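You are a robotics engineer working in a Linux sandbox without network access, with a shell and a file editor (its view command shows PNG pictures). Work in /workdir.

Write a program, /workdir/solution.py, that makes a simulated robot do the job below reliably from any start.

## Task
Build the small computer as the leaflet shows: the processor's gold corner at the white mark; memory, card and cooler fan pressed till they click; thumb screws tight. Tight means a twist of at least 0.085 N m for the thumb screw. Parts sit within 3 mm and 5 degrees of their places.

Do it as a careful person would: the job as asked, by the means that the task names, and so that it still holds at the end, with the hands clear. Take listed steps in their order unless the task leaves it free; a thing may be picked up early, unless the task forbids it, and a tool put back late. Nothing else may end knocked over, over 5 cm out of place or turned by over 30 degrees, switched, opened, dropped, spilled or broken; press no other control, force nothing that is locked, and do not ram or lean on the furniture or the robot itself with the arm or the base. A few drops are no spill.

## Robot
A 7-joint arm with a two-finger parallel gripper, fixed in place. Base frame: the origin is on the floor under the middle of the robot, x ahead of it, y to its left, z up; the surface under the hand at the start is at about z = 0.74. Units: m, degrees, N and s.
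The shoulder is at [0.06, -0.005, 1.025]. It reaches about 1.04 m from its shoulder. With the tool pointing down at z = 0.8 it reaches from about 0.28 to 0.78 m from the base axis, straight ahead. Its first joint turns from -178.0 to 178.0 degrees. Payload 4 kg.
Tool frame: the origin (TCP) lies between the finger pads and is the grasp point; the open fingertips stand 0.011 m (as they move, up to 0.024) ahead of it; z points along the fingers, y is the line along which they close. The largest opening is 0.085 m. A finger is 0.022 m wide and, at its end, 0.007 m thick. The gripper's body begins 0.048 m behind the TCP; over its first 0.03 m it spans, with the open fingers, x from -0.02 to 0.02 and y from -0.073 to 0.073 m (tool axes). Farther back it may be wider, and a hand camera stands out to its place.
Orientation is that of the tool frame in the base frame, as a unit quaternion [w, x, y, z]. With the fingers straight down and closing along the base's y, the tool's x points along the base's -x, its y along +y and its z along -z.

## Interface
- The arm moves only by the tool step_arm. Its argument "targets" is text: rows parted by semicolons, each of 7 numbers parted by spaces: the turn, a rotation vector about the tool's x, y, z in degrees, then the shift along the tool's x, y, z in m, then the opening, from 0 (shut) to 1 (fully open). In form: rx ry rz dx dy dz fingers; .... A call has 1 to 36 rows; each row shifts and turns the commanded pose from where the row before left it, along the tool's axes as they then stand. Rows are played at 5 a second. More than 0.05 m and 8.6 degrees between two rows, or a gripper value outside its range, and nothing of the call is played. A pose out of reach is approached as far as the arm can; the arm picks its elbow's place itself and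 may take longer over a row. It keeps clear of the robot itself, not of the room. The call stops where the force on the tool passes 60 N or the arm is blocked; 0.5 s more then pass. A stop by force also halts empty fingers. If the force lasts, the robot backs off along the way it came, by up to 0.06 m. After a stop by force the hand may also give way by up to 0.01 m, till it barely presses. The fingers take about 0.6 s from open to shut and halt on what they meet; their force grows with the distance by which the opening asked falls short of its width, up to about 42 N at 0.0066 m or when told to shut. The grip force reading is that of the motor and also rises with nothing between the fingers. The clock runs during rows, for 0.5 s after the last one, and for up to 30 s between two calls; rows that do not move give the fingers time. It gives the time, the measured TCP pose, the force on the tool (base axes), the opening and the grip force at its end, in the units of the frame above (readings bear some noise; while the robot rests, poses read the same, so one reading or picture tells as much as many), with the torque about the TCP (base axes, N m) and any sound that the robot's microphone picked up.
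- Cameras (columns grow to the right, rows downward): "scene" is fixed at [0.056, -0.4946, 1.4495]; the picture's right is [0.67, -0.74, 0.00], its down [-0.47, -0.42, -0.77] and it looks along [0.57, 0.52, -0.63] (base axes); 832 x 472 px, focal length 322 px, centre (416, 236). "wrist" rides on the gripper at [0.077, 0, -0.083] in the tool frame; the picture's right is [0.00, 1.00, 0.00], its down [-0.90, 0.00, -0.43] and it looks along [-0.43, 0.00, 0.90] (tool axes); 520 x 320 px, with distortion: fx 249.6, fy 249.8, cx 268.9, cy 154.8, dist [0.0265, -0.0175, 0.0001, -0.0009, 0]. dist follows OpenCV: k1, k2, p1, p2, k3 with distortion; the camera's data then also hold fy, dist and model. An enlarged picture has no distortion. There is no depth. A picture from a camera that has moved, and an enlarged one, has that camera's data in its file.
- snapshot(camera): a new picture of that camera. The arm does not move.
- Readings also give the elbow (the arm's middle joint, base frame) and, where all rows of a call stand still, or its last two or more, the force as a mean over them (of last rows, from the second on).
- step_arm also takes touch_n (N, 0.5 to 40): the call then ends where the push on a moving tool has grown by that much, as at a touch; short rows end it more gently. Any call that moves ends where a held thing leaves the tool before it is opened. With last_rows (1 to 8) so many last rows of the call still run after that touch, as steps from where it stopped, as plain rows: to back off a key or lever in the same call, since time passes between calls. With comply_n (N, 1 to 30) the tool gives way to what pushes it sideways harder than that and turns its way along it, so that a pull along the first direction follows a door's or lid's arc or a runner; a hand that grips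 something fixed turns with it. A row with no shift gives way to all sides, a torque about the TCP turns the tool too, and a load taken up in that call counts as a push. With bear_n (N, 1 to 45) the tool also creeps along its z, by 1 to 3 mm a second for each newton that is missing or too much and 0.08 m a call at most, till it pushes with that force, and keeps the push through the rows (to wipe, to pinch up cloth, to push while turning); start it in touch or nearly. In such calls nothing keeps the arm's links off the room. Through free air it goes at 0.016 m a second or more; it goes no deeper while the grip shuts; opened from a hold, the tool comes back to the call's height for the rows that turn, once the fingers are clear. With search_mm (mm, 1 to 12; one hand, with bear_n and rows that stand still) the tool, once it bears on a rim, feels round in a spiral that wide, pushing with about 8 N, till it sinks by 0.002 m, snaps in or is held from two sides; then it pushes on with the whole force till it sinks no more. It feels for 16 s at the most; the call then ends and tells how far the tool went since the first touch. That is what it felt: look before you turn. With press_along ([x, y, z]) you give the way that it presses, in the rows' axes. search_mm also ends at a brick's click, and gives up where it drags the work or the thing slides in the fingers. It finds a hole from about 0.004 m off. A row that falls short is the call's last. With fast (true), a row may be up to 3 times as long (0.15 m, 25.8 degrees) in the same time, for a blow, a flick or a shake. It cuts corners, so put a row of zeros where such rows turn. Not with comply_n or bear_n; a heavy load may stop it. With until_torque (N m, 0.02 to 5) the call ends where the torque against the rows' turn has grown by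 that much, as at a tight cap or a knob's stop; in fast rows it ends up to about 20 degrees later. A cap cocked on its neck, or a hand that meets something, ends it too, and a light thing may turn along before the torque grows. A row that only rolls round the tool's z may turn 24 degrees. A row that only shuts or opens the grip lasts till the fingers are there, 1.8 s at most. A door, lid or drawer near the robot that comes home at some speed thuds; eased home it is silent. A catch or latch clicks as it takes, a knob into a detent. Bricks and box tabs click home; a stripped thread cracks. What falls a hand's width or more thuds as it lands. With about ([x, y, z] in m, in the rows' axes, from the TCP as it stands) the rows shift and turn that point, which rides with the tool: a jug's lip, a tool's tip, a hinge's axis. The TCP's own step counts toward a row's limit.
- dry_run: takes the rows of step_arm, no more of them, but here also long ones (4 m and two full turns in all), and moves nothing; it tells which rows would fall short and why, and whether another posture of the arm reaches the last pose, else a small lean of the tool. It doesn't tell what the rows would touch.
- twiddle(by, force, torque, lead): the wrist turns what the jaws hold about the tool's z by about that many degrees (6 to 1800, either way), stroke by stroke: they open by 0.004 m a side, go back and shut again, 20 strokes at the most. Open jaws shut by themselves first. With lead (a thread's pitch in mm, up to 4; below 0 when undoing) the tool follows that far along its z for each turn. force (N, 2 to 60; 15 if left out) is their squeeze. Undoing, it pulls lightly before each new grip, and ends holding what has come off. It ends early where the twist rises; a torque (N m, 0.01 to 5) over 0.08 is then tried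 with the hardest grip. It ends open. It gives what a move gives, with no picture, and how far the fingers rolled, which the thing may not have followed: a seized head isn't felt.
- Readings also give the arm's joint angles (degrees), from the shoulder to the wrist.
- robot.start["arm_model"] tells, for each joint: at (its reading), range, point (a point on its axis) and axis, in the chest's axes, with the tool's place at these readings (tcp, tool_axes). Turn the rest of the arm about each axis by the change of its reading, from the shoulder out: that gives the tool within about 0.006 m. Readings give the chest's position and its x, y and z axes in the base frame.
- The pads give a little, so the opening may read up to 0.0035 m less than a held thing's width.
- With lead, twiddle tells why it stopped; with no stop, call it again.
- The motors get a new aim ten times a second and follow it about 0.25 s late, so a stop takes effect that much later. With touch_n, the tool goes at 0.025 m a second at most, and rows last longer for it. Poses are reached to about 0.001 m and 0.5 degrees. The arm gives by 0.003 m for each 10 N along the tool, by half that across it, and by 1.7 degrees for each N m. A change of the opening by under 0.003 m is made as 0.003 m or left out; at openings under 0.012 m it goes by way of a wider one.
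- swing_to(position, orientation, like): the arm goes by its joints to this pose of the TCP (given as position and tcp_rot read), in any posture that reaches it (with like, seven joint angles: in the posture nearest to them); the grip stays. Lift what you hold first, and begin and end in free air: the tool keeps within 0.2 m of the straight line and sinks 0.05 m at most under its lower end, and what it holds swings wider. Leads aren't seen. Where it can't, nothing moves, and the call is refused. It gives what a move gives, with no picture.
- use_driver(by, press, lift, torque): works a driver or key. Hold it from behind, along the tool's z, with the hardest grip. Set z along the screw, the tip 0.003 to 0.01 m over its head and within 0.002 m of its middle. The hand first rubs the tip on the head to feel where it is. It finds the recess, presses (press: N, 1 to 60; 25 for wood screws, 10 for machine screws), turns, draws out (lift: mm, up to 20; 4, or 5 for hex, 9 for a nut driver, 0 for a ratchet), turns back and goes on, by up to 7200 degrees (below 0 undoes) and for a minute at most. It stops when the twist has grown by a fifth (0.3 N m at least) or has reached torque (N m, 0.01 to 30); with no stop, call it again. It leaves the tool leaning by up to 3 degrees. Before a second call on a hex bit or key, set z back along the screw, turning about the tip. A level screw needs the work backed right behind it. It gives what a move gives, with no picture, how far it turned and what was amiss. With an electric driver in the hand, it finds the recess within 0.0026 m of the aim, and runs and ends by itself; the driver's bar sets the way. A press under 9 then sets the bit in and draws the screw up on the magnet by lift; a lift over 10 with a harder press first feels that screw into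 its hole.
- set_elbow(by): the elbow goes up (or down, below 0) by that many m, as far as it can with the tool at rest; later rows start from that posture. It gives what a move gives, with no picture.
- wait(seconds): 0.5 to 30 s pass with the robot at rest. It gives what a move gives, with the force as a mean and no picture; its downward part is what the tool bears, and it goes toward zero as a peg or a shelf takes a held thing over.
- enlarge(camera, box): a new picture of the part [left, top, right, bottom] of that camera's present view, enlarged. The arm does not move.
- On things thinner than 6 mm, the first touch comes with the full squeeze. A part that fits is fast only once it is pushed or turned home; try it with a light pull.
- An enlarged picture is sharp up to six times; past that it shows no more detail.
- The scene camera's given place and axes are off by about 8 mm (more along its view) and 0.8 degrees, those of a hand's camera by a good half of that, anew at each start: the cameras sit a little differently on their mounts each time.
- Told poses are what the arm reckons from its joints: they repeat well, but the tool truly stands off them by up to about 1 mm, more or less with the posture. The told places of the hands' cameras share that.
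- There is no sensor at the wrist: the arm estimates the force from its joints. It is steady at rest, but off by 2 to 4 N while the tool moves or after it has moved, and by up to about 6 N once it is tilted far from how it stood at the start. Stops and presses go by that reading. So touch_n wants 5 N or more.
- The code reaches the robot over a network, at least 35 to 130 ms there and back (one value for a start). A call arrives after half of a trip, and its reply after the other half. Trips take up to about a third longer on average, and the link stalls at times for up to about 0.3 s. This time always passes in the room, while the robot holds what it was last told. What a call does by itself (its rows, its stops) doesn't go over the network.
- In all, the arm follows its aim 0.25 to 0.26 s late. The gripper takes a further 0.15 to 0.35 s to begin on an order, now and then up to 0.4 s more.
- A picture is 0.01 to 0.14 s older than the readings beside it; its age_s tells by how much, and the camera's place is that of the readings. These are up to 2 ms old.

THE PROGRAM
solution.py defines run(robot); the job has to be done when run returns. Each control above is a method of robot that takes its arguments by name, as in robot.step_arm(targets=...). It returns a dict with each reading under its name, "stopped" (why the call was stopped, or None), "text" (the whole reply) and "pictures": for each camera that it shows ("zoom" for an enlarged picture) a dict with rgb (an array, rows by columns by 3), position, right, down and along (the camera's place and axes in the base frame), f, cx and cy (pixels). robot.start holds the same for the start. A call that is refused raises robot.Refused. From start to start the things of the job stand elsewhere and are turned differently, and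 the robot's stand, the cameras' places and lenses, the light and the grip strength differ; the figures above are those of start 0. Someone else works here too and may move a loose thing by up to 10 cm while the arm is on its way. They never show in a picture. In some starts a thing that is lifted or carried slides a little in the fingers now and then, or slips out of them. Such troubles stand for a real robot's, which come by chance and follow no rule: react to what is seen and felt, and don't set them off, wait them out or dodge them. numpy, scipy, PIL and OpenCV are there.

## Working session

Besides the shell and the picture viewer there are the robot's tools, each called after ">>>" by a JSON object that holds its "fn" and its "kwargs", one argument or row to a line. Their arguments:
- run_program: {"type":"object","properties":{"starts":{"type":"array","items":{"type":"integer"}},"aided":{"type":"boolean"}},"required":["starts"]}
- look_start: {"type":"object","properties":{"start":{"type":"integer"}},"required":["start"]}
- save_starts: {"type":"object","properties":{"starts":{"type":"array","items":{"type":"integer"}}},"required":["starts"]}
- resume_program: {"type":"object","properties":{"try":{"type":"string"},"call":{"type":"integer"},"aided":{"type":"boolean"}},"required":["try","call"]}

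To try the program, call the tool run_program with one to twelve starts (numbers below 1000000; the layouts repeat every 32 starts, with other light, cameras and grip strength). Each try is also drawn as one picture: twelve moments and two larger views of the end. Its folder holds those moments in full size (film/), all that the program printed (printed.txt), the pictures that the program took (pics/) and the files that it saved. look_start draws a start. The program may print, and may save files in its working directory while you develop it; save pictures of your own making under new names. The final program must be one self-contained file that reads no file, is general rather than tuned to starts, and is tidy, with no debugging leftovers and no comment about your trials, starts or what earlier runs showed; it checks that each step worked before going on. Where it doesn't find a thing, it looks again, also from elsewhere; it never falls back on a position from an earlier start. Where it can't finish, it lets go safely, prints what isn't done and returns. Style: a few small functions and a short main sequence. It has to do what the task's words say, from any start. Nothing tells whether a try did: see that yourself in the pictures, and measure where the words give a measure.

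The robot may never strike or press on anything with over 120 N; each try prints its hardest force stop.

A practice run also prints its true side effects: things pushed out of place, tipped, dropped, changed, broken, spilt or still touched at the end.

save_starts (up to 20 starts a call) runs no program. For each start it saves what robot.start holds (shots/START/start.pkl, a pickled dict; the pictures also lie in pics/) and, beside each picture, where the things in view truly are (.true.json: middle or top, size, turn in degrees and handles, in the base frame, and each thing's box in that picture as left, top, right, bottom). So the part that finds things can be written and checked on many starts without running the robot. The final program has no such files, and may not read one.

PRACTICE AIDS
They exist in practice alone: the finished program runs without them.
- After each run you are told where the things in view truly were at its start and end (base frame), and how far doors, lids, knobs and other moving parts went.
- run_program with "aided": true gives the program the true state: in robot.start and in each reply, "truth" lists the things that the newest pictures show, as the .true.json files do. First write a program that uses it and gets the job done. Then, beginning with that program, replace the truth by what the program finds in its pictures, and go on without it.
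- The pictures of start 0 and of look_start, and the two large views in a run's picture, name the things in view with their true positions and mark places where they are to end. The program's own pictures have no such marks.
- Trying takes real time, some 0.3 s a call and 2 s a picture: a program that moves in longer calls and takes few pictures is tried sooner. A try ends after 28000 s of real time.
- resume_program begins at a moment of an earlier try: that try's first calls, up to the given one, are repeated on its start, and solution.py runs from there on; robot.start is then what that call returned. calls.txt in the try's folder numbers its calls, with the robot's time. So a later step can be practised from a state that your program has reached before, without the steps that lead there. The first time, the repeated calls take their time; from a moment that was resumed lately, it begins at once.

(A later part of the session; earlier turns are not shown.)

```bash
cd /workdir && cat src/e_motion.py src/f_bench.py
```

```text
# ---------------------------------------------------------------- the arm

FULL_OPENING, UPPER_ARM, FOREARM, WRIST_TO_TCP = 85.3, 420.8, 314.4, 309.5
CAMERA_TILT = 25.4
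STILL = np.zeros(6)


class Trouble(Exception):
    """A step did not work."""


class Slipped(Trouble):
    """The part has left the fingers."""


class Refusal(Trouble):
    """The robot does not take an order."""


def hand_pose(point, heading, pitch=0.0):
    """The tool pointing down, its camera towards the heading, pitched about the closing line."""
    return frame(*point, rz=heading) @ frame(rx=180) @ frame(ry=pitch)


def heading_of(tool):
    return np.degrees(np.arctan2(tool[..., 1, 0] + tool[..., 0, 1], tool[..., 0, 0] - tool[..., 1, 1]))


def lean_of(tool):
    return np.degrees(np.arctan2(norm(tool[..., :2, 2], axis=-1), -tool[..., 2, 2]))


def pose_terms(tool):
    """The tool's position, the level rotation vector by which it leans, and its heading without that lean."""
    axis = np.cross([0, 0, -1], tool[:3, 2])
    return np.r_[tool[:3, 3], axis / (norm(axis) + 1e-12) * lean_of(tool), heading_of(tool)]


def wrist_of(tool):
    return tool[..., :3, 3] - WRIST_TO_TCP * tool[..., :3, 2]


def wrist_roll(tool):
    """About the angle of the last joint in this pose, with the elbow up."""
    return wrapped(heading_of(tool) - bearing(wrist_of(tool)))


def reachable(tool):
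    """Whether the arm takes this pose with the elbow up and some room left in its joints."""
    wrist = wrist_of(tool) - SHOULDER
    span, out = norm(wrist, axis=-1), norm(wrist[..., :2], axis=-1)
    slope = np.arctan2(wrist[..., 2], out) - np.arccos(
        np.clip((span ** 2 + FOREARM ** 2 - UPPER_ARM ** 2) / (2 * span * FOREARM), -1, 1))
    bend = np.cos(slope) * (wrist[..., :2] * tool[..., :2, 2]).sum(-1) / out + np.sin(slope) * tool[..., 2, 2]
    return (span > 248) & (span < UPPER_ARM + FOREARM - 8) & (out > 110) & (bend > np.cos(np.radians(110)))


class Arm:
    """Moves the tool, takes pictures and keeps the latest readings."""

    def __init__(self, robot):
        self.robot, self.opening, self.clicked = robot, FULL_OPENING, False
        self.read(robot.start)
        self.lens = robot.start["pictures"]["wrist"]
        self.camera, self.mount = inv(self.tool) @ camera_pose(self.lens), frame()

    def read(self, reply):
        self.stopped, self.joints = reply["stopped"], reply["joint angles"]
        self.tool = frame(*1000 * np.array(reply["position"]))
        self.tool[:3, :3] = Rotation.from_quat(np.roll(reply["tcp_rot"], -1)).as_matrix()
        self.width, self.elbow = 1000 * reply["gripper_width"], 1000 * np.array(reply["elbow"])
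        self.force = np.array(reply.get("mean force", reply["wrist_force"]), float)
        self.clicked |= any(sound in str(reply.get("heard")) for sound in ("click", "snap"))
        if self.stopped and "left the tool" in self.stopped:
            raise Slipped("it slipped out of the fingers")

    def call(self, control, **arguments):
        try:
            self.read(getattr(self.robot, control)(**arguments))
        except self.robot.Refused as refusal:
            raise Refusal("the robot refused: %s" % refusal) from refusal

    def play(self, steps, **options):
        """Plays steps, each the six offsets in the tool's frame, until one stops."""
        rows = [" ".join("%.6f" % value for value in (*step[3:], *step[:3] / 1000, min(self.opening / FULL_OPENING, 1)))
                for step in steps]
        for first in range(0, len(rows), 36):
            self.call("step_arm", targets=";".join(rows[first:first + 36]), **options)
            if self.stopped:
                return

    def path(self, goals, pace=36.0):
        """The poses on the way from goal to goal, turning so that the last joint stays within its range."""
        poses, roll = [self.tool], self.joints[6] + wrapped(wrist_roll(self.tool) - self.joints[6])
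        for goal in goals:
            start = pose_terms(poses[-1])
            change = pose_terms(goal) - start
            swing = wrapped(bearing(wrist_of(goal)) - bearing(wrist_of(poses[-1])))
            change[6] = wrist_roll(goal) - roll + swing if abs(wrapped(change[6])) > 15 else wrapped(change[6])
            roll += change[6] - swing
            count = int(np.ceil(max(norm(change[:3]) / pace, (norm(change[3:6]) + abs(change[6])) / 6.5, 0.1)))
            share = np.arange(1, count + 1) / count
            poses += [frame(*terms[:6]) @ hand_pose([0, 0, 0], terms[6])
                      for terms in start + np.outer(share - 0.04 * np.sin(2 * np.pi * share), change)]
        return poses

    def go(self, *goals, pace=36.0, rest=2, **options):
        poses = self.path(goals, pace)
        self.play([offsets(inv(a) @ b) for a, b in zip(poses, poses[1:])] + [STILL] * rest, **options)

    def is_at(self, goal):
        error = offsets(inv(self.tool) @ goal)
        return not self.stopped and norm(error[:3]) < 8 and norm(error[3:]) < 6

    def move(self, *goals, **options):
        """Goes through free air."""
        self.go(*goals, **options)
        if not self.is_at(goals[-1]):
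            raise Trouble("the arm did not get where it should")

    def align(self, goal):
        """Goes through free air and takes out most of what the joints' friction leaves over."""
        unloaded = self.force
        self.move(goal, pace=12.0)
        for _ in range(4):
            error = offsets(inv(self.tool) @ goal)
            if (np.abs(error) < 0.5).all() or norm(self.force - unloaded) > 12:
                return
            self.move(self.tool @ frame(*0.6 * error))

    def shift(self, vector, pace, rest=1, **options):
        """Shifts the commanded pose by a vector in the base frame."""
        count = int(np.ceil(norm(vector) / pace + 1e-6))
        self.play([np.r_[self.tool[:3, :3].T @ vector / count, 0, 0, 0]] * count + [STILL] * rest, **options)

    def is_caught(self):
        """Tries whether what the fingers hold is kept from moving along their closing line."""
        across = self.tool[:3, 1]
        self.shift(3 * across, 1.5, rest=3)
        start = self.tool
        self.shift(-6 * across, 1.5, rest=3)
        travel = (start - self.tool)[:3, 3] @ across
        self.shift(3 * across, 1.5, rest=2)
        note("travel", travel)  #D
        return travel < 3.8

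    def press(self, push, unloaded, point, target):
        """Presses with a growing force till a click or the push is reached, then lets up.

        The point, given in the tool's frame, is kept over the target, from which the arm's give would drive it outward.
        """
        aim, outward = self.tool[:3, 3], frame(rz=bearing(target))[:3, 0]
        for _ in range(16):
            load = self.force - unloaded
            if self.clicked or load[2] > push - 2 or moved(self.tool, point)[2] < target[2] - 4:
                break
            deeper = 0.45 * min(push - load[2], 5 + load[2] / 3, 9)
            sideways = (0.6 * (target - moved(self.tool, point)) + 0.15 * load) * [1, 1, 0] - 0.12 * deeper * outward
            self.shift(sideways - [0, 0, deeper], 1.2, rest=3)
            aim = aim + sideways - [0, 0, deeper]
            note("      p", (moved(self.tool, point) - target) @ frame(rz=bearing(target))[:3, :3], (self.force - unloaded) @ frame(rz=bearing(target))[:3, :3])  #D
            if self.stopped:
                return
        self.shift(self.tool[:3, 3] - aim, 5.0, rest=3)

    def grip(self, opening):
        self.opening = opening
        self.play([STILL] * 3)

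    def raise_elbow(self):
        """Puts the elbow up again if it has wandered to the side."""
        sideways = frame(rz=bearing(wrist_of(self.tool)))[:3, 1]
        if abs((self.elbow - SHOULDER) @ sideways) > 110:
            self.call("set_elbow", by=0.2)

    def swing(self, goal):
        """Goes by the joints to the goal, and arrives with the elbow up."""
        quaternion = np.roll(Rotation.from_matrix(goal[:3, :3]).as_quat(), 1)
        self.call("swing_to", position=(goal[:3, 3] / 1000).tolist(), orientation=quaternion.tolist(),
                  like=[float(bearing(goal[:3, 3])), 20, 0, 80, 0, 80, float(wrist_roll(goal))])

    def look(self, points=None, margin=8.0):
        """A picture of the hand camera, enlarged on the points if there are any."""
        size = np.array(self.lens["rgb"].shape[1::-1])
        low, high = np.zeros(2), size
        if points is not None:
            seen = moved(inv(self.tool @ self.camera @ self.mount), points)
            pixels = [self.lens["cx"], self.lens["cy"]] + self.lens["f"] * seen[:, :2] / np.maximum(seen[:, 2:], 1)
            low, high = np.clip([pixels.min(0) - margin, pixels.max(0) + margin], 0, size)
        half = max(*(high - low) / size, 0.17) * size / 2
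        middle = np.clip((low + high) / 2, half, size - half)
        reply = self.robot.enlarge(camera="wrist", box=[int(round(v)) for v in (*middle - half, *middle + half)])
        picture = Picture(reply["pictures"]["zoom"], self.mount)
        self.tool = picture.told @ inv(self.camera)
        picture.blockers = [(hand(self.width - 1.2), self.tool)]
        return picture


# ---------------------------------------------------------------- the bench

LOOK_Z, KIT_Z, LANE_Y = 1045.0, 815.0, 20.0
SURVEY_SPOTS = ((-360, -70), (-140, -130), (100, -130), (340, -130), (470, 0), (300, 100), (-60, 60))


def view_pose(spot, target=None):
    """The tool high over the bench, its camera near the spot and looking straight down or towards the target."""
    heading = bearing(spot)
    outward = frame(rz=heading)[:3, 0]
    for radius in np.arange(np.clip((spot - SHOULDER) @ outward, 350, 750), 340, -10):
        tilt = 0 if target is None else np.degrees(np.arctan2((target - SHOULDER) @ outward - radius, 400)) - 5
        tool = hand_pose([*(SHOULDER + (radius - 34) * outward)[:2], LOOK_Z], heading, CAMERA_TILT + np.clip(tilt, -14, 15))
        if reachable(tool):
            break
    return tool


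class Lot:
    """Parts of one kind that wait together: of the kit, on their stand if they have one, or loose ones."""

    def __init__(self, name, pose=None, seats=None):
        self.name, self.kind, self.pose, self.loose = name, KINDS[name], pose, seats is not None
        self.stand, self.seats = ([], seats) if self.loose else (self.kind.stand, list(self.kind.seats))
        self.missed = False

    def give_up(self, seat):
        """Strikes out the part in this seat, and gives its pose."""
        self.seats = [other for other in self.seats if other is not seat]
        return self.pose @ seat

    def solids(self, but=None):
        return self.stand + [solid for seat in self.seats if seat is not but for solid in placed(self.kind.solids, seat)]


class Bench:
    """What is known of the case, the parts built into it, the kit round it and the part in the hand."""

    def __init__(self, arm, case):
        self.arm, self.case, self.leaflet = arm, case, None
        self.built, self.lots = [("case", CASE, frame())], [Lot(name) for name in KINDS]
        self.load, self.gripped, self.held, self.doubtful = [], None, None, False
        self.lost = None

    def assembly(self):
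        return [solid for _, solids, pose in self.built for solid in placed(solids, pose)]

    def things(self, but=None):
        """All that stands on the table, as (solids, pose) pairs."""
        lots = [(lot.solids(), lot.pose) for lot in self.lots if lot is not but and lot.pose is not None and lot.solids()]
        return [(self.assembly(), self.case), *lots, (LEAFLET_SPACE, self.leaflet)]

    def poses_of(self, name):
        """Where the parts of a kind are known to be."""
        waiting = [lot.pose @ seat for lot in self.lots if lot.name == name and lot.pose is not None for seat in lot.seats]
        return waiting + [self.case @ pose for other, _, pose in self.built if other == name]

    def goal(self, step):
        if isinstance(step.host, Lot):
            return step.host.pose @ step.place
        return self.case @ next(pose for name, _, pose in self.built if name == step.host) @ step.place

    def unwind(self):
        """Rises high and takes the arm's plain posture again, if the arm finds a way there."""
        spot = SHOULDER + moved(frame(rz=bearing(moved(self.case, [0, -100, 0]))), [400, 0, 75])
        self.arm.go(raised(self.arm.tool, max(LOOK_Z - self.arm.tool[2, 3], 0)))
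        with suppress(Refusal):
            self.arm.swing(hand_pose(spot, bearing(spot)))

    def route(self, goal):
        """A way that takes the hand and its load over the kit and past the front of the leaflet."""
        start = self.arm.tool
        moving = hand(self.arm.width) + CAMERAS + (placed(self.load, self.held) if self.load else [])
        top = max(KIT_Z, *(extent(*thing)[1, 2] for thing in self.things()[:-1]))
        below = max(tool[2, 3] - extent(moving, tool)[0, 2] for tool in self.arm.path([goal]))
        height = max(top + 25 + below, min(start[2, 3], goal[2, 3]))
        ends = [raised(tool, max(height - tool[2, 3], 0)) for tool in (start, goal)]
        lane = [frame(*self.case[:3, 1] * min(LANE_Y - moved(inv(self.case), tool[:3, 3])[1], 0)) @ tool for tool in ends]
        return ends[0], *(lane if height < LOOK_Z - 10 else []), ends[1], goal

    def travel(self, goal, rest=2):
        """Goes to the goal, and once more by way of the plain posture if the arm falls short or winds itself up."""
        arm = self.arm
        arm.go(*self.route(goal), rest=rest)
        if not arm.is_at(goal) or abs(arm.joints[2]) > 75 and not self.load:
            note("UNWIND", arm.joints)  #D
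            self.unwind()
            arm.move(*self.route(goal), rest=rest)


def sight_pads(arm):
    """The open pads as the camera shows them."""
    solids, picture = pads(arm.width), arm.look()
    picture.blockers = []
    pose, _ = fit([picture], solids, arm.tool, [12, 12, 14, 0, 0, 0])
    picture = arm.look(corners(solids, pose), 20)
    picture.blockers = []
    pose, match = fit([picture], solids, pose, [3, 3, 3, 0.6, 0.6, 0.6])
    return (picture, solids, pose, arm.tool), match


def find_case(arm):
    """Looks round from near the robot till the case is in view."""
    first = bearing(arm.tool[:3, 3])
    arm.move(raised(arm.tool, 1100 - arm.tool[2, 3]))
    for turn in (0, 35, -35, 70, -70, 15, -15):
        heading = np.clip(first, 20, 55) + turn
        spot = SHOULDER + moved(frame(rz=heading), [380, 0, 70])
        (arm.move if turn else arm.swing)(hand_pose(spot, heading, CAMERA_TILT + 10))
        arm.grip(FULL_OPENING)
        (picture, _, seen, tool), match = sight_pads(arm)
        if match > 0.55:
            arm.mount = arm.mount @ inv(picture.pose) @ frame(*(tool - seen)[:3, 3]) @ picture.pose
        picture = arm.look()
        chart = Chart([picture], frame(*SHOULDER[:2], TABLE_Z, rz=heading - 90) @ frame(-450, 250), (900, 500))
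        for pose in chart.candidates(placed(CASE, frame(z=8)), [], 2):
            pose, match = fit([picture], CASE, pose @ frame(z=8), [5, 5, 5, 0.5, 0.5, 2])
            if match > 0.45:
                return pose
    raise Trouble("the case was not found")


def calibrate_camera(arm, case):
    """Finds the camera's true place on the hand by looking at the pads, and at the case from several sides."""
    sightings, pad_sightings = [], []
    for x, y, turn, pitch in ((0, -60, 0, 25), (90, -20, -70, 10), (0, 10, 0, 0), (-90, -20, 70, 10), (0, -60, 0, 25)):
        arm.move(hand_pose(moved(case, [x, y, 190]), yaw_of(case) + 90 + turn, pitch), rest=4)
        picture = arm.look(corners(CASE, case))
        pose, match = fit([picture], CASE, case, [5, 5, 5, 0.7, 0.7, 1])
        if match > 0.45:
            sightings.append((picture, CASE, pose, None))
        sighting, match = sight_pads(arm)
        if match > 0.6:
            pad_sightings.append(sighting)
    if len(sightings) < 3 or not pad_sightings:
        raise Trouble("the hand camera could not be calibrated")
    arm.mount = calibrate(sightings + pad_sightings, arm.mount)
    pose, _ = fit([arm.look(corners(CASE, case))], CASE, case, [5, 5, 5, 0.7, 0.7, 1])
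    return frame(*pose[:2, 3], FLOOR_Z, rz=yaw_of(pose))


def find_case_again(bench):
    """Looks where the case stands now, as it may have been pushed."""
    arm = bench.arm
    arm.opening = FULL_OPENING
    bench.travel(view_pose(moved(bench.case, [0, -60, 0]), bench.case[:3, 3]), rest=4)
    pose, match = refit([arm.look(corners(CASE, bench.case), 30)], bench.assembly(), bench.case)
    if match > 0.35:
        bench.case = raised(pose, FLOOR_Z - pose[2, 3])


def survey(bench, shift=(0, 0)):
    """Looks over the whole bench and notes where the leaflet and the kit stand."""
    arm, pictures = bench.arm, []
    arm.opening = FULL_OPENING
    arm.move(raised(arm.tool, LOOK_Z - arm.tool[2, 3]))
    for spot in SURVEY_SPOTS:
        arm.move(view_pose(moved(bench.case, [*np.add(spot, shift), 0])))
        pictures.append(arm.look())
    if bench.leaflet is None:
        behind = [bench.case @ frame(x, y, -8) for x in (-70, 0, 50) for y in (240, 310)]
        bench.leaflet, _ = max((fit(pictures, LEAFLET, pose, [60, 50, 0, 0, 0, 16]) for pose in behind), key=lambda f: f[1])

    def confirm(lot, poses, enough):
        best = enough
        for pose in poses:
            nearest = sorted(pictures, key=lambda picture: norm((picture.pose - pose)[:2, 3]))[:3]
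            pose, match = fit(nearest, lot.solids(), frame(*pose[:2, 3], TABLE_Z, rz=yaw_of(pose)), [3, 3, 0, 0, 0, 3])
            if match > best:
                lot.pose, best = pose, match
            if match > 0.62:
                return

    waiting = [lot for lot in bench.lots if lot.seats and not lot.loose]
    for lot in waiting:
        known, lot.pose = lot.pose, None
        confirm(lot, [] if known is None else [known], 0.5)
    chart = Chart(pictures, bench.case @ frame(-640, -300, -8), (1380, 720))
    for count, enough in ((2, 0.55), (8, 0.42)):
        for lot in waiting:
            if lot.pose is None:
                confirm(lot, chart.candidates(lot.solids(), bench.things(), count), enough)


def inspect(bench, lot):
    """Looks at a lot from the side that tells which way round it is; tells whether it is there."""
    arm, kind, solids, pose = bench.arm, lot.kind, lot.solids(), lot.pose
    if kind.front is None:
        view = view_pose(moved(bench.case, [-60, -60, 0]) * 0.2 + pose[:3, 3] * 0.8, pose[:3, 3])
    else:
        face = pose @ frame(rz=kind.front)
        view = min((view_pose(moved(face, [side * 180, 0, 0]), pose[:3, 3]) for side in BOTH), key=lambda tool: (
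            abs((inv(face) @ tool @ arm.camera)[0, 3]) < 110, norm(tool[:3, 3] - moved(bench.case, [100, -100, 0]))))
    arm.opening = FULL_OPENING
    bench.travel(view)
    arm.raise_elbow()
    picture = arm.look(corners(solids, pose), 15)
    picture.blockers += bench.things(but=lot)
    poses, matches = zip(*(fit([picture], solids, pose @ frame(rz=turn), [5, 5, 0, 0, 0, 4])
                           for turn in range(0, 360 // kind.symmetry, 90 if lot.name == "processor" else 180)))
    best = np.argmax(25 * np.array(matches) - np.log(colour_errors(picture, solids, poses)))
    lot.pose = poses[best] if matches[best] > 0.4 else None
    return lot.pose is not None
```

```bash
cd /workdir && cat src/h_plan.py
```

```text
# ---------------------------------------------------------------- planning a move

Holds = namedtuple("Holds", "tools points widths depths slacks costs")
Plan = namedtuple("Plan", "cost step hold width depth slack opening")
REGRASP_COST, RUN_IN = 12.0, 25.0


def face_holds(handle, face, half):
    """The holds from over one face of a handle, as (tool, point held, width, depth, area of the pad that bears)."""
    pad = np.array([(x, 0, -z) for x in np.arange(-10.5, 11) for z in np.arange(0.25, 37, 0.5) if abs(x) - z < 8.6])
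    reach = 10 * int(max(half[0] - 8, 0) / 10)
    for depth, pitch in product([depth for depth in handle.depths if depth <= max(2 * half[2], 6)], np.arange(-60, 61, 7.5)):
        tip = hand_pose([0, 0, 0], 0, pitch)
        tip = raised(tip, -depth - moved(tip, [(x, 0, z) for x, z in PAD])[:, 2].min())
        x, _, z = moved(tip, pad).T
        x, tool = x[(z < 0) & (z > -2 * half[2])], face @ tip @ frame(z=-fingertip(2 * half[1]))
        for slide in range(-reach, reach + 1, 10):
            slid = tool.copy()
            slid[:3, 3] += (slide - x.mean()) * face[:3, 0]
            yield slid, moved(face, [slide, 0, -depth / 2]), 2 * half[1], depth, (abs(x - x.mean() + slide) < half[0]).sum() / 2


@lru_cache(None)
def holds_of(name):
    """All ways to hold a part that keep the fingers off the rest of it, in the part's frame."""
    kind, found = KINDS[name], []
    for handle, axes in product(kind.handles, Rotation.create_group("O").as_matrix()):
        across, bounds = "xyz"[np.abs(axes[:, 1]).argmax()], np.reshape(handle.bounds, (3, 2))
        if across not in handle.across:
            continue
        half = np.abs(axes.T @ np.ptp(bounds, axis=1)) / 2
        face = frame(*bounds.mean(1) + half[2] * axes[:, 2])
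        face[:3, :3] = axes
        fingers = edge_points(hand(2 * half[1] + 1)[:-1], 8.0)
        proud = [solid for solid in kind.solids if np.abs(corners([solid], inv(face))[:, 1]).max() > half[1] + 0.5]
        for tool, point, width, depth, area in face_holds(handle, face, half):
            if not proud or distance(moved(tool, fingers), proud) > 0.05:
                cost = 80 / np.sqrt(area) + 2 * handle.across.index(across)
                found += [(turn @ tool, moved(turn, point), width, depth, 0, cost) for turn in turns_of(name)]
    return Holds(*map(np.array, zip(*found)))


def rough_holds(name, pose, count):
    """Holds on any two opposite spots of a part in this pose. By their slack it turns as the fingers close."""
    solids, aspects, random, found = KINDS[name].solids, aspects_of(name), np.random.default_rng(), []
    spots, normals = (np.swapaxes(field[:, :, :12], 1, 2).reshape(-1, 3) for field in (aspects.spots, aspects.normals))
    behind = (spots * normals).sum(1)[:, None] - normals @ spots.T
    opposite = (normals @ normals.T < -0.95) & (behind > 0) & (cdist(spots, spots) ** 2 - behind ** 2 < 6)
    spots, normals = moved(pose, spots + middle_of(solids)), normals @ pose[:3, :3].T
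    skin = np.r_[spots, moved(pose, edge_points(solids, 2.0))]
    picks = random.choice(np.argwhere(opposite & (abs(normals[:, 2]) < 0.9)), count)
    for pair, normal in zip(spots[picks], normals[picks[:, 0]]):
        x, y, z = pair[0] - pair[1]
        heading, roll = np.degrees([np.arctan2(-x, y), np.arctan2(z, np.hypot(x, y)) * min(random.uniform(0, 1.5), 1)])
        tip = (hand_pose(pair.mean(0), heading + random.laplace(0, 5)) @ frame(rx=roll + random.laplace(0, 3))
               @ frame(ry=random.normal(0, 30)) @ frame(random.uniform(-9, 9), 0, 1 + random.exponential(5)))
        ends, points = moved(inv(tip), pair), moved(inv(tip), skin)
        margin, between = min(11 - abs(ends[:, 0]).max(), -ends[:, 2].max()), points[(abs(points[:, 0]) < 12) & (points[:, 2] < 1)]
        if margin > 1 and between[:, 2].min() > -37 and np.ptp(between[:, 1]) < min(np.ptp(ends[:, 1]) + 9, FULL_OPENING - 6):
            width, slack = np.ptp(between[:, 1]), np.ptp(between[:, 1]) - np.ptp(ends[:, 1])
            tool = inv(pose) @ tip @ frame(0, between[:, 1].min() + width / 2, -fingertip(width))
            cost = 8 + slack + 16 / margin + 100 * (1 - (normal @ tip[:3, 1]) ** 2)
            found.append((tool, moved(inv(pose), pair.mean(0)), width, 10, slack + 0.1, cost))
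    return Holds(*map(np.array, zip(*found))) if found else holds_of(name)


def strain(name, holds, pose, steepest=62):
    """What each hold costs with the part in this pose; endless where the arm or the table rule it out."""
    costs = np.full(len(holds.costs), np.inf)
    some = np.flatnonzero(holds.tools[:, :3, 2] @ pose[2, :3] < -np.cos(np.radians(steepest)))
    tools = pose @ holds.tools[some]
    lean, roll = lean_of(tools), wrist_roll(tools)
    lowest = np.c_[pad_points(tools, holds.widths[some])[..., 2], tools[:, 2, :3] @ corners(CAMERAS).T + tools[:, 2, 3:]].min(1)
    possible = (abs(roll) < 165 - 0.8 * lean) & (lowest > TABLE_Z + 0.1)
    possible &= reachable(tools) & reachable(raised(tools @ frame(z=-RUN_IN), 90))
    lever = norm((holds.points[some] - middle_of(KINDS[name].solids)) @ pose[:2, :3].T, axis=1)
    costs[some[possible]] = (lean / 16 + 1.5 * (lean / 45) ** 4 + (lever / 21) ** 2 + (roll / 130) ** 4)[possible]
    return costs


@lru_cache(None)
def hand_shape(width):
    return CAMERAS + hand(width), edge_points(CAMERAS + hand(width)), corners(CAMERAS + gripper(width))


def clearance(width, tool, solids):
    """The gap between the hand, at this opening, and the solids. Only the pads may come near the table."""
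    own, edges, body = hand_shape(round(2 * width) / 2)
    spine = moved(tool, [[0, 0, z] for z in (0, -80, -160, -280)])
    near = [solid for solid in solids if (spine @ solid.normals.T - solid.limits).max(1).min() < 120] or solids
    return min(distance(moved(tool, edges), near), distance(corners(near, inv(tool)), own), moved(tool, body)[:, 2].min() - TABLE_Z)


def obstacles(bench, lot, seat):
    """All solids that the hand must keep off while it moves the part in this seat."""
    things = [*bench.things(but=lot), (lot.solids(but=seat), lot.pose), (SURROUNDINGS, bench.case)]
    return [solid for thing in things for solid in placed(*thing)]


def rest_step(lot, seat):
    """The step that puts a part down in this seat."""
    sunk = max(extent(lot.stand)[1, 2] - extent(lot.kind.solids, seat)[0, 2], 0) if lot.stand else 0
    return Step(lot.name, lot, seat, sunk + 1, 0.6 * sunk if sunk > 2 else 10)


def on_table(step):
    return isinstance(step.host, Lot) and not step.host.stand


def free_spots(bench, radius, near, count=2):
    """Places on the table, well within reach, where a part has room all round."""
    spots = moved(bench.case, [(x, y, TABLE_Z - FLOOR_Z) for x in range(-440, 481, 20) for y in range(-180, 181, 20)])
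    outlines = [footprint(*thing) for thing in bench.things()]
    room = np.array([min(-cv2.pointPolygonTest(line, spot[:2].tolist(), True) for line in outlines) for spot in spots]) - radius
    inside = moved(inv(bench.case), spots)[:, 1] - extent(TABLE_TOP)[0, 1] - radius
    merit = np.minimum(room, 70) + np.minimum(inside, 80) / 2
    merit -= abs(norm((spots - SHOULDER)[:, :2], axis=1) - 480) / 3 + norm(spots - near, axis=1) / 15
    merit[(room < 10) | (inside < 25)] = -np.inf
    for _ in range(count):
        if merit.max() > -np.inf:
            best = spots[merit.argmax()]
            merit[norm(spots - best, axis=1) < 150] = -np.inf
            yield best


def rests(bench, name, origin, leaving):
    """The steps that would put a part down for another hold: in the vacant slots of its stand, or on the table."""
    kind, steps = KINDS[name], []
    for lot in bench.lots:
        if lot.name == name and lot.stand and lot.pose is not None:
            taken = [extent(kind.solids, seat).mean(0) for seat in lot.seats if seat is not leaving]
            for seat, slot in product(kind.seats, kind.slots):
                if all(norm((middle - seat[:3, 3])[:2]) > 15 for middle in taken):
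                    steps += [rest_step(lot, frame(*seat[:3, 3]) @ frame(rz=turn) @ frame(*-seat[:3, 3]) @ seat @ slot)
                              for turn in (0, 180)]
    for spot in free_spots(bench, norm(np.ptp(extent(kind.solids), axis=0)) / 2, origin.pose[:3, 3]):
        for side, yaw in product(kind.sides, range(0, 360, 45)):
            steps.append(rest_step(Lot(name, frame(*spot, rz=bearing(spot) + yaw), []), lying(name, side)))
    return steps


def onward_costs(bench, step, lot, seat, moves):
    """The steps that could take a part on, each with the cost of the way from there to its goal."""
    goals = [step._replace(place=step.place @ turn) for turn in turns_of(step.name)]
    targets, holds = goals + rests(bench, step.name, lot, seat), holds_of(step.name)
    strains = np.array([strain(step.name, holds, bench.goal(target), 1 if target.fastening == "screw" else 62) for target in targets])
    onward = np.r_[np.zeros(len(goals)), np.full(len(targets) - len(goals), np.inf)]
    for _ in range(4):
        by_hold = (strains + onward[:, None]).min(0) + holds.costs
        onward[len(goals):] = REGRASP_COST * (1 + moves) + (strains[len(goals):] + by_hold).min(1)
    return targets, onward, strains


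def best_plan(bench, pose, solids, holds, targets, costs):
    """The plainest of the holds and targets, with the costs given for each pair, that leaves the hand room at both ends."""
    name, best = targets[0].name, Plan(np.inf, *[None] * 6)
    costs = costs + holds.costs + strain(name, holds, pose)
    order = np.argsort(costs.min(0))[:np.isfinite(costs).any(0).sum()]
    near = [solid for solid in solids if distance(moved(pose, edge_points(KINDS[name].solids)), [solid]) < 20]
    tips = pad_points(pose @ holds.tools[order], holds.widths[order] + 3)
    order = order[np.broadcast_to(distance(tips, near), order.shape) > 0.3]
    for k in order[np.unique(np.geomspace(1, len(order) + 1, 1500).astype(int))[:-1] - 1]:
        width = holds.widths[k]
        if costs[:, k].min() >= best.cost:
            break
        room = clearance(width, pose @ holds.tools[k], solids)
        for spare, enough in ((12, 2), (5, 1), (3, 0.3)) * int(room > 0.3):
            opening = np.clip(width + spare, 13, FULL_OPENING)
            gap = min(room, clearance(opening, pose @ holds.tools[k], solids))
            if gap > enough:
                break
        else:
            continue
        for t in np.argsort(costs[:, k])[:20]:
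            cost = costs[t, k] + 30 / spare ** 2 + 2 * max(3 - gap, 0)
            if cost >= best.cost:
                break
            there = clearance(max(width + 4, 13), bench.goal(targets[t]) @ holds.tools[k], solids)
            cost += 2 * max(1.5 - there, 0)
            if there > -1.2 and cost < best.cost:
                best = Plan(cost, targets[t], holds.tools[k], width, holds.depths[k], holds.slacks[k], opening)
    return best


def plan_move(bench, step, lot, seat, moves):
    """How to hold a part and where to take it. One that lies awkwardly is taken anyhow and laid on the table."""
    name, pose, solids = step.name, lot.pose @ seat, obstacles(bench, lot, seat)
    targets, onward, strains = onward_costs(bench, step, lot, seat, moves)
    plans = [best_plan(bench, pose, solids, holds_of(name), targets, strains + onward[:, None])]
    spots = [(target._replace(place=raised(target.place, 10)), cost) for target, cost in zip(targets, onward) if on_table(target)]
    spots += [(target._replace(place=raised(lying(name, frame(*-pose[:3, 3]) @ pose), 10)), 200) for target, _ in spots[::5]]
    for count in (8000, 60000) if lot.loose and spots else ():
        holds = rough_holds(name, pose, count)
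        costs = np.array([strain(name, holds, bench.goal(target)) + cost for target, cost in spots])
        plans.append(best_plan(bench, pose, solids, holds, [target for target, _ in spots], costs))
        if any(plan.step for plan in plans):
            break
    plan = min(plans, key=lambda plan: plan.cost)
    if plan.step is None:
        raise Trouble("there is no way to take hold of it")
    return plan


def plan_rest(bench, step, lot, seat, hold):
    """The step that puts down a part which was taken with this hold and does not go into its place."""
    targets, onward, strains = onward_costs(bench, step, lot, seat, 0)
    allowed = (holds_of(step.name).tools == hold).all((1, 2)) & (onward[:, None] > 0)
    plan = best_plan(bench, lot.pose @ seat, obstacles(bench, lot, seat), holds_of(step.name), targets,
                     np.where(allowed, strains + onward[:, None], np.inf))
    return plan.step or rest_step(lot, seat)
```

```bash
cd /workdir && cat src/i_steps.py
```

```text
# ---------------------------------------------------------------- picking and placing

TIGHT_TORQUE, LAST_TORQUE = 0.12, 0.16


def headroom(tool, solids, pose):
    """How far the tool has to rise for its fingers to be over a part."""
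    return extent(solids, pose)[1, 2] - extent(pads(0), tool)[0, 2]


def backed(tool, length):
    """The tool, drawn up by this length so that its pads slide past what is between them."""
    way = [0, 0, 1] - tool[2, 1] * tool[:3, 1]
    return frame(*length * way / norm(way)) @ tool


def approach(bench, lot, seat, plan):
    """Hovers over a part and measures it from there."""
    arm, solids, pose = bench.arm, lot.kind.solids, lot.pose @ seat
    tool = pose @ plan.hold @ frame(z=-RUN_IN)
    tool = backed(tool, max(headroom(tool, solids, pose) + 5, 0))
    arm.opening = plan.opening + 20
    bench.travel(raised(tool, max(20, TABLE_Z + 105 - tool[2, 3])), rest=4)
    picture = arm.look(corners(solids, pose), 12)
    picture.blockers += bench.things(but=lot)
    shift, turn = 1.5 if lot.loose else 3, 2 * (lot.name != "thumb screw" or abs(pose[2, 2]) < 0.99)
    seen, match = fit([picture], solids, pose, [shift, shift, 0.3, 0, 0, turn], [(lot.solids(but=seat), lot.pose)])
    if match < (0.2 if lot.loose else 0.35):
        raise Trouble("it is not where it was")
    arm.opening = min(plan.opening, plan.width + 3.6) if plan.depth < 5 else plan.opening
    arm.move(raised(seen @ inv(pose) @ tool, 10))
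    return seen, seen @ inv(pose) @ tool


def take(bench, lot, seat, plan):
    """Closes the fingers on a part. For a shallow hold they feel for the depth; that and a rough one are squeezed gently."""
    arm, shallow, hold = bench.arm, plan.depth < 5, plan.hold
    pose, above = approach(bench, lot, seat, plan)
    tool = pose @ hold
    arm.go(above, backed(tool @ frame(z=4 - RUN_IN), 4), backed(tool, 4) if shallow else tool @ frame(z=-4), pace=5.0, touch_n=8)
    if arm.stopped:
        raise Trouble("the fingers met something")
    if shallow:
        arm.align(backed(tool, 4))
        arm.shift((tool - backed(tool, 12))[:3, 3], 0.8, touch_n=5)
    if not shallow or arm.tool[2, 3] < tool[2, 3] - 3:
        arm.align(tool)
        hold = hold @ frame(*offsets(inv(tool) @ arm.tool) * [1, 0, 1, 0, 1, 0])
    note("felt", offsets(inv(tool) @ arm.tool))  #D
    arm.grip(max(plan.width - plan.slack - 2.2, 0) if shallow or plan.slack else 0)
    if not -3 - plan.slack < arm.width - plan.width < 2 or arm.width < 0.3:
        raise Trouble("the fingers did not close on it")
    lot.give_up(seat)
    bench.load, bench.gripped, bench.held, bench.doubtful = lot.kind.solids, inv(hold), inv(hold), lot.loose
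    width = arm.width
    arm.shift([0, 0, 25], 4.0, touch_n=20)
    if arm.stopped or arm.width < width - 2.5 - plan.slack:
        set_down(bench, 28)
        raise Trouble("it does not come up as it should")


def closeups(arm, solids, pose, margin):
    """A picture of a part as a whole, and one of each of its ends."""
    whole = arm.look(corners(solids, pose), margin)
    points = moved(pose, outline(whole, solids, pose).points)
    if not len(points):
        return [whole]
    rows = whole.pixels(moved(inv(whole.pose), points))[:, 1]
    ends = np.sort(rows)[[len(rows) // 12, -1 - len(rows) // 12]]
    return [whole, *(arm.look(points[abs(rows - end) <= 0.25 * np.ptp(ends)], margin) for end in ends)]


def measure_held(bench):
    """Corrects the pose of the part in the hand. Only a clear gain counts as a slide or a turn in the fingers."""
    arm, solids, around = bench.arm, bench.load, bench.things()[:-1]
    pictures = closeups(arm, solids, arm.tool @ bench.held, 45)
    pose = arm.tool @ bench.gripped
    pivot = frame(*moved(arm.tool, [0, 0, fingertip(arm.width) - 6]), rz=yaw_of(arm.tool @ frame(rz=90)) + 90)
    best, match = fit(pictures, solids, pose, [1.2, 0.6, 0, 0, 0, 0.3], around, pivot)
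    guesses = [(raised(pose, -3), [1.2, 0.6, 5, 0, 0, 0.3], 0.1), (raised(arm.tool @ bench.held, -2), [3, 0.6, 5, 0, 5, 0.3], 0.17)]
    if bench.doubtful:
        guesses = [(pose, [2, 0.6, 0, 0, 4, 1], 0.04), *guesses, (arm.tool @ bench.held, [6, 0.6, 6, 1, 12, 2], 0.12)]
    for guess, spread, gain in guesses:
        other, better = fit(pictures, solids, guess, spread, around, pivot)
        if better > match + gain and np.abs(offsets(inv(best) @ other)).max() > 1.5:
            best, match = other, better
    note("held", offsets(inv(pivot) @ best @ inv(pose) @ pivot), match)  #D
    if match < 0.2:
        raise Trouble("it does not sit in the hand as it should")
    bench.held = inv(arm.tool) @ best


def measure_host(bench, step, part):
    """Corrects the pose of the step's host by a picture, in which the part is passed over; gives the height that it shows."""
    lot = step.host if isinstance(step.host, Lot) else None
    solids, pose = (lot.solids(), lot.pose) if lot else (bench.assembly(), bench.case)
    picture = bench.arm.look(corners([box(-90, 90, -90, 90, 0, 1, GREY)], frame(*bench.goal(step)[:3, 3], rz=yaw_of(pose))))
    picture.blockers += [(KINDS[step.name].solids, part)] + (bench.things(but=lot) if lot else [])
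    seen, match = refit([picture], solids, raised(pose, 0.5))
    if len(outline(picture, solids, seen).points) < (40 if lot else 150):
        return 0.0
    if match < 0.35:
        raise Trouble("its place is not where it was")
    level = raised(seen, pose[2, 3] - seen[2, 3])
    if lot:
        lot.pose = level
    else:
        bench.case = level
    for index, (name, solids, place) in enumerate(bench.built):
        if name == step.host == "cage":
            cage, match = fit([picture], solids, seen @ place, [1, 1, 0, 0, 0, 0.5])
            bench.built[index] = name, solids, inv(seen) @ cage if match > 0.5 else place
    return seen[2, 3] - pose[2, 3]


def height_over(bench, step):
    """How far the held part's middle is over its place."""
    return moved(bench.arm.tool @ bench.held - bench.goal(step), middle_of(bench.load))[2]


def has_entered(bench, step, unloaded):
    """Whether the lowered part is in its place. One that has to click is pressed first, and has to give way where it is snug."""
    arm, height = bench.arm, height_over(bench, step)
    if step.fastening == "click" and height < step.seated + step.snug:
        arm.press(30, unloaded, bench.held[:3, 3], bench.goal(step)[:3, 3])
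        note("then", offsets(inv(bench.goal(step)) @ arm.tool @ bench.held))  #D
    if height_over(bench, step) > min(step.seated, height - step.snug + 2):
        return arm.clicked
    return not step.fastening or arm.clicked or arm.is_caught()


def lower(bench, step, feel_round):
    """Lowers the held part by feel; tells whether it went into its place."""
    arm = bench.arm
    arm.clicked, unloaded = False, arm.force
    arm.shift([0, 0, -height_over(bench, step) - 2.5], 1.2, rest=2, touch_n=7)
    note("depth", offsets(inv(bench.goal(step)) @ arm.tool @ bench.held))  #D
    entered = has_entered(bench, step, unloaded)
    if entered or not feel_round:
        return entered
    arm.play([STILL] * 4, bear_n=10, search_mm=3, press_along=(-arm.tool[2, :3]).tolist())
    arm.shift(0.5 * (arm.force - unloaded) * (not arm.stopped), 3.0, rest=2)
    note("searched", offsets(inv(bench.goal(step)) @ arm.tool @ bench.held))  #D
    if isinstance(step.host, Lot):
        measure_held(bench)
    return has_entered(bench, step, unloaded)


def insert(bench, step):
    """Carries the held part to its place and puts it in, with a new look and a little farther off at each attempt."""
    arm, plain_attempts = bench.arm, 5 if isinstance(step.host, Lot) else 0
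    bench.travel(raised(bench.goal(step) @ inv(bench.held), step.entry + 20), rest=4)
    for attempt in range(-plain_attempts, 7):
        measure_held(bench)
        measure_host(bench, step, arm.tool @ bench.held)
        count = attempt + plain_attempts if attempt < 0 else max(attempt - 1, 0)
        nudge = moved(frame(rz=137.5 * count), [0.5 * np.sqrt(count), 0, step.entry + 3])
        arm.align(frame(*nudge) @ bench.goal(step) @ inv(bench.held))
        if lower(bench, step, attempt >= 0):
            return
        arm.shift([0, 0, 8], 4.0)
        arm.move(raised(bench.goal(step) @ inv(bench.held), step.entry + 20), pace=5.0, rest=4)
    raise Trouble("it does not go into its place")


def release(bench, spare):
    """Opens the fingers a little and draws clear of the part, which counts as lost till it is noted somewhere."""
    arm, solids = bench.arm, bench.load
    bench.lost, bench.load = arm.tool @ bench.held, []
    arm.grip(max(arm.width + spare + 0.5, 13))
    tool = arm.tool @ frame(z=-RUN_IN)
    arm.go(tool, raised(tool, max(headroom(tool, solids, bench.lost) + 6, 0)), pace=5.0, rest=1)


def set_down(bench, depth):
    """Lowers the held part, by this depth at most, till it rests on something, and lets go of it."""
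    arm = bench.arm
    depth = min(depth, extent(CAMERAS + gripper(arm.width), arm.tool)[0, 2] - TABLE_Z)
    arm.shift([0, 0, -depth], 2.5, touch_n=7)
    release(bench, 8.0)


def put_down(bench, step):
    """Sets the held part down, to look at it and take it again from there."""
    if on_table(step):
        bench.travel(raised(bench.goal(step) @ inv(bench.held), 20), rest=4)
        set_down(bench, 45)
    else:
        insert(bench, step)
        release(bench, 8.0)


def tighten(bench, slide):
    """Turns a thumb screw till it is tight, and then a little more; the hand first goes after one that has slid down in it."""
    arm = bench.arm
    if slide > 1.5:
        arm.call("twiddle", by=270, force=15, torque=TIGHT_TORQUE, lead=1.0)
        arm.shift([0, 0, -slide], 3.0)
    for _ in range(6):
        arm.call("twiddle", by=1800, force=15, torque=TIGHT_TORQUE, lead=1.0)
        if arm.stopped:
            break
    if "torque asked" not in str(arm.stopped):
        return False
    arm.call("twiddle", by=90, force=15, torque=LAST_TORQUE, lead=1.0)
    return True


def press_from_above(bench, step):
    """Presses on the top of a part with the shut fingertips till it clicks."""
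    arm, pose = bench.arm, bench.goal(step)
    spot = moved(pose, [0, 0, extent(KINDS[step.name].solids)[1, 2]])
    heading = min((heading_of(arm.tool) + turn for turn in (90, -90)), key=lambda h: abs(wrapped(h - bearing(spot))))
    top = hand_pose(spot, heading) @ frame(z=-fingertip(0))
    arm.opening = 0
    arm.move(raised(top, 30))
    for _ in range(2):
        arm.align(raised(top, 8))
        unloaded = arm.force
        arm.shift([0, 0, -12], 1.2, rest=2, touch_n=6)
        note("top", offsets(inv(top) @ arm.tool))  #D
        arm.press(54, unloaded, [0, 0, fingertip(0)], spot)
        note("top", offsets(inv(top) @ arm.tool), arm.clicked)  #D
        arm.shift([0, 0, 25], 5.0)
        if arm.clicked:
            return
    raise Trouble("it does not click")


def straighten(bench, step, opening):
    """Closes the fingertips once more on a part that a press from above may have left leaning in its slot."""
    arm, tool = bench.arm, bench.goal(step) @ inv(bench.gripped)
    tool = backed(tool, headroom(tool, KINDS[step.name].solids, bench.goal(step)) - 8)
    arm.opening = opening
    arm.move(raised(tool @ frame(z=-RUN_IN), 15))
    arm.go(tool @ frame(z=-RUN_IN), tool, pace=5.0, touch_n=8)
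    if not arm.stopped:
        arm.align(tool)
        arm.grip(0)
    arm.grip(opening)
    arm.move(tool @ frame(z=-RUN_IN), pace=5.0, rest=1)


def check(bench, step):
    """Looks whether a part sits in its place, and notes it as built."""
    arm, solids = bench.arm, KINDS[step.name].solids
    arm.opening = FULL_OPENING
    arm.move(raised(arm.tool, 45), rest=4)
    height = 0.0
    with suppress(Trouble):
        height = measure_host(bench, step, bench.goal(step))
    goal, case = raised(bench.goal(step), height), raised(bench.case, height)
    pictures, around = closeups(arm, solids, goal, 30), [(bench.assembly(), case)]
    pose, match = fit(pictures, solids, goal, [1.5, 1.5, 0, 0, 0, 1], around)
    askew, better = fit(pictures, solids, raised(goal, 3), [4, 4, 6, 4, 4, 3], around)
    note("result", offsets(inv(goal) @ pose), match, "askew", offsets(inv(goal) @ askew), better)  #D
    unseated = step.entry < 20 and better > match + 0.3 and norm((askew - goal)[:3, 3]) > 3
    if not step.fastening and (match < 0.25 or unseated):
        raise Trouble("it does not sit in its place")
    bench.built.append((step.name, solids, inv(case) @ pose))
    bench.lost = None


def build_in(bench, step):
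    """Puts the held part in its place, fastens it and checks it."""
    arm = bench.arm
    insert(bench, step)
    tight = step.fastening != "screw" or tighten(bench, (bench.held - bench.gripped)[2, 3])
    release(bench, 0.0 if step.fastening == "screw" else 4.0)
    if not tight:
        raise Trouble("it does not get tight")
    if step.fastening == "click" and not arm.clicked:
        opening = arm.opening
        press_from_above(bench, step)
        straighten(bench, step, opening)
    check(bench, step)


def let_go(bench):
    """Leaves the hand empty and clear of things; a part in it is set down as it hangs, if possible on a free spot."""
    arm = bench.arm
    if bench.load:
        low, high = extent(bench.load, arm.tool @ bench.held)
        middle = np.r_[(low + high)[:2] / 2, low[2] - 50]
        for spot in free_spots(bench, norm(high - low) / 2, middle, 1):
            arm.go(*bench.route(frame(*spot, rz=bearing(spot) - bearing(middle)) @ frame(*-middle) @ arm.tool))
        set_down(bench, 200)
    else:
        arm.grip(max(arm.width + 5, 13))
        arm.shift(-RUN_IN * arm.tool[:3, 2], 5.0)
    arm.shift([0, 0, 30], 8.0)


def is_home(bench, step, pose):
    """Whether a part that was found in this pose needs nothing more."""
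    solids, goal = KINDS[step.name].solids, bench.goal(step)
    gaps = [norm(corners(solids, pose @ turn) - corners(solids, goal), axis=1).max() for turn in turns_of(step.name)]
    return not step.fastening and min(gaps) < step.seated - 1.5


def move_part(bench, step, moves):
    """Moves the step's part once: into its place, or where it can be held better. Tells whether it is in its place."""
    lot = locate(bench, step.name)
    seat = min(lot.seats, key=lambda seat: norm((lot.pose @ seat)[:3, 3] - SHOULDER))
    if lot.loose and is_home(bench, step, lot.pose @ seat):
        bench.built.append((step.name, lot.kind.solids, inv(bench.case) @ lot.give_up(seat)))
        return True
    try:
        plan = plan_move(bench, step, lot, seat, moves)
        take(bench, lot, seat, plan)
    except Trouble:
        if not bench.load and bench.lost is None:
            if lot.loose or lot.missed:
                bench.lost = lot.give_up(seat)
            lot.missed = not lot.missed
        raise
    if isinstance(plan.step.host, Lot):
        put_down(bench, plan.step)
        return False
    try:
        build_in(bench, plan.step)
    except Trouble as trouble:
        if bench.load and not isinstance(trouble, Slipped):
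            put_down(bench, plan_rest(bench, step, lot, seat, plan.hold))
        raise
    return True


def install(bench, step):
    """Works on a step till it is done, starting afresh after each trouble."""
    troubles, moves, clear = [], 0, True
    while len(troubles) < 10 and moves < 14:
        try:
            if not clear:
                let_go(bench)
                find_case_again(bench)
            if move_part(bench, step, moves):
                return
            moves, clear = moves + 1, True
        except Trouble as trouble:
            note("TROUBLE", repr(trouble), "call", _L["n"])  #D
            troubles.append(trouble)
            clear = False
            if bench.load and isinstance(trouble, Slipped):
                bench.lost, bench.load = bench.arm.tool @ bench.held, []
    with suppress(Trouble):
        let_go(bench)
    raise Trouble("no hold leads to its place" if clear else troubles[-1])


def prepare(robot):
    arm = Arm(robot)
    bench = Bench(arm, calibrate_camera(arm, find_case(arm)))
    survey(bench)
    return bench


def run(robot):
    done = 0
    try:
        bench = prepare(robot)
        for step in STEPS:
            install(bench, step)
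            done += 1
        bench.arm.shift([0, 0, 80], 20.0)
    except Trouble as trouble:
        if done < len(STEPS):
            print("Stopped at the %s: %s." % (STEPS[done].name, trouble))
            print("Not done:", ", ".join(step.name for step in STEPS[done:]))
```

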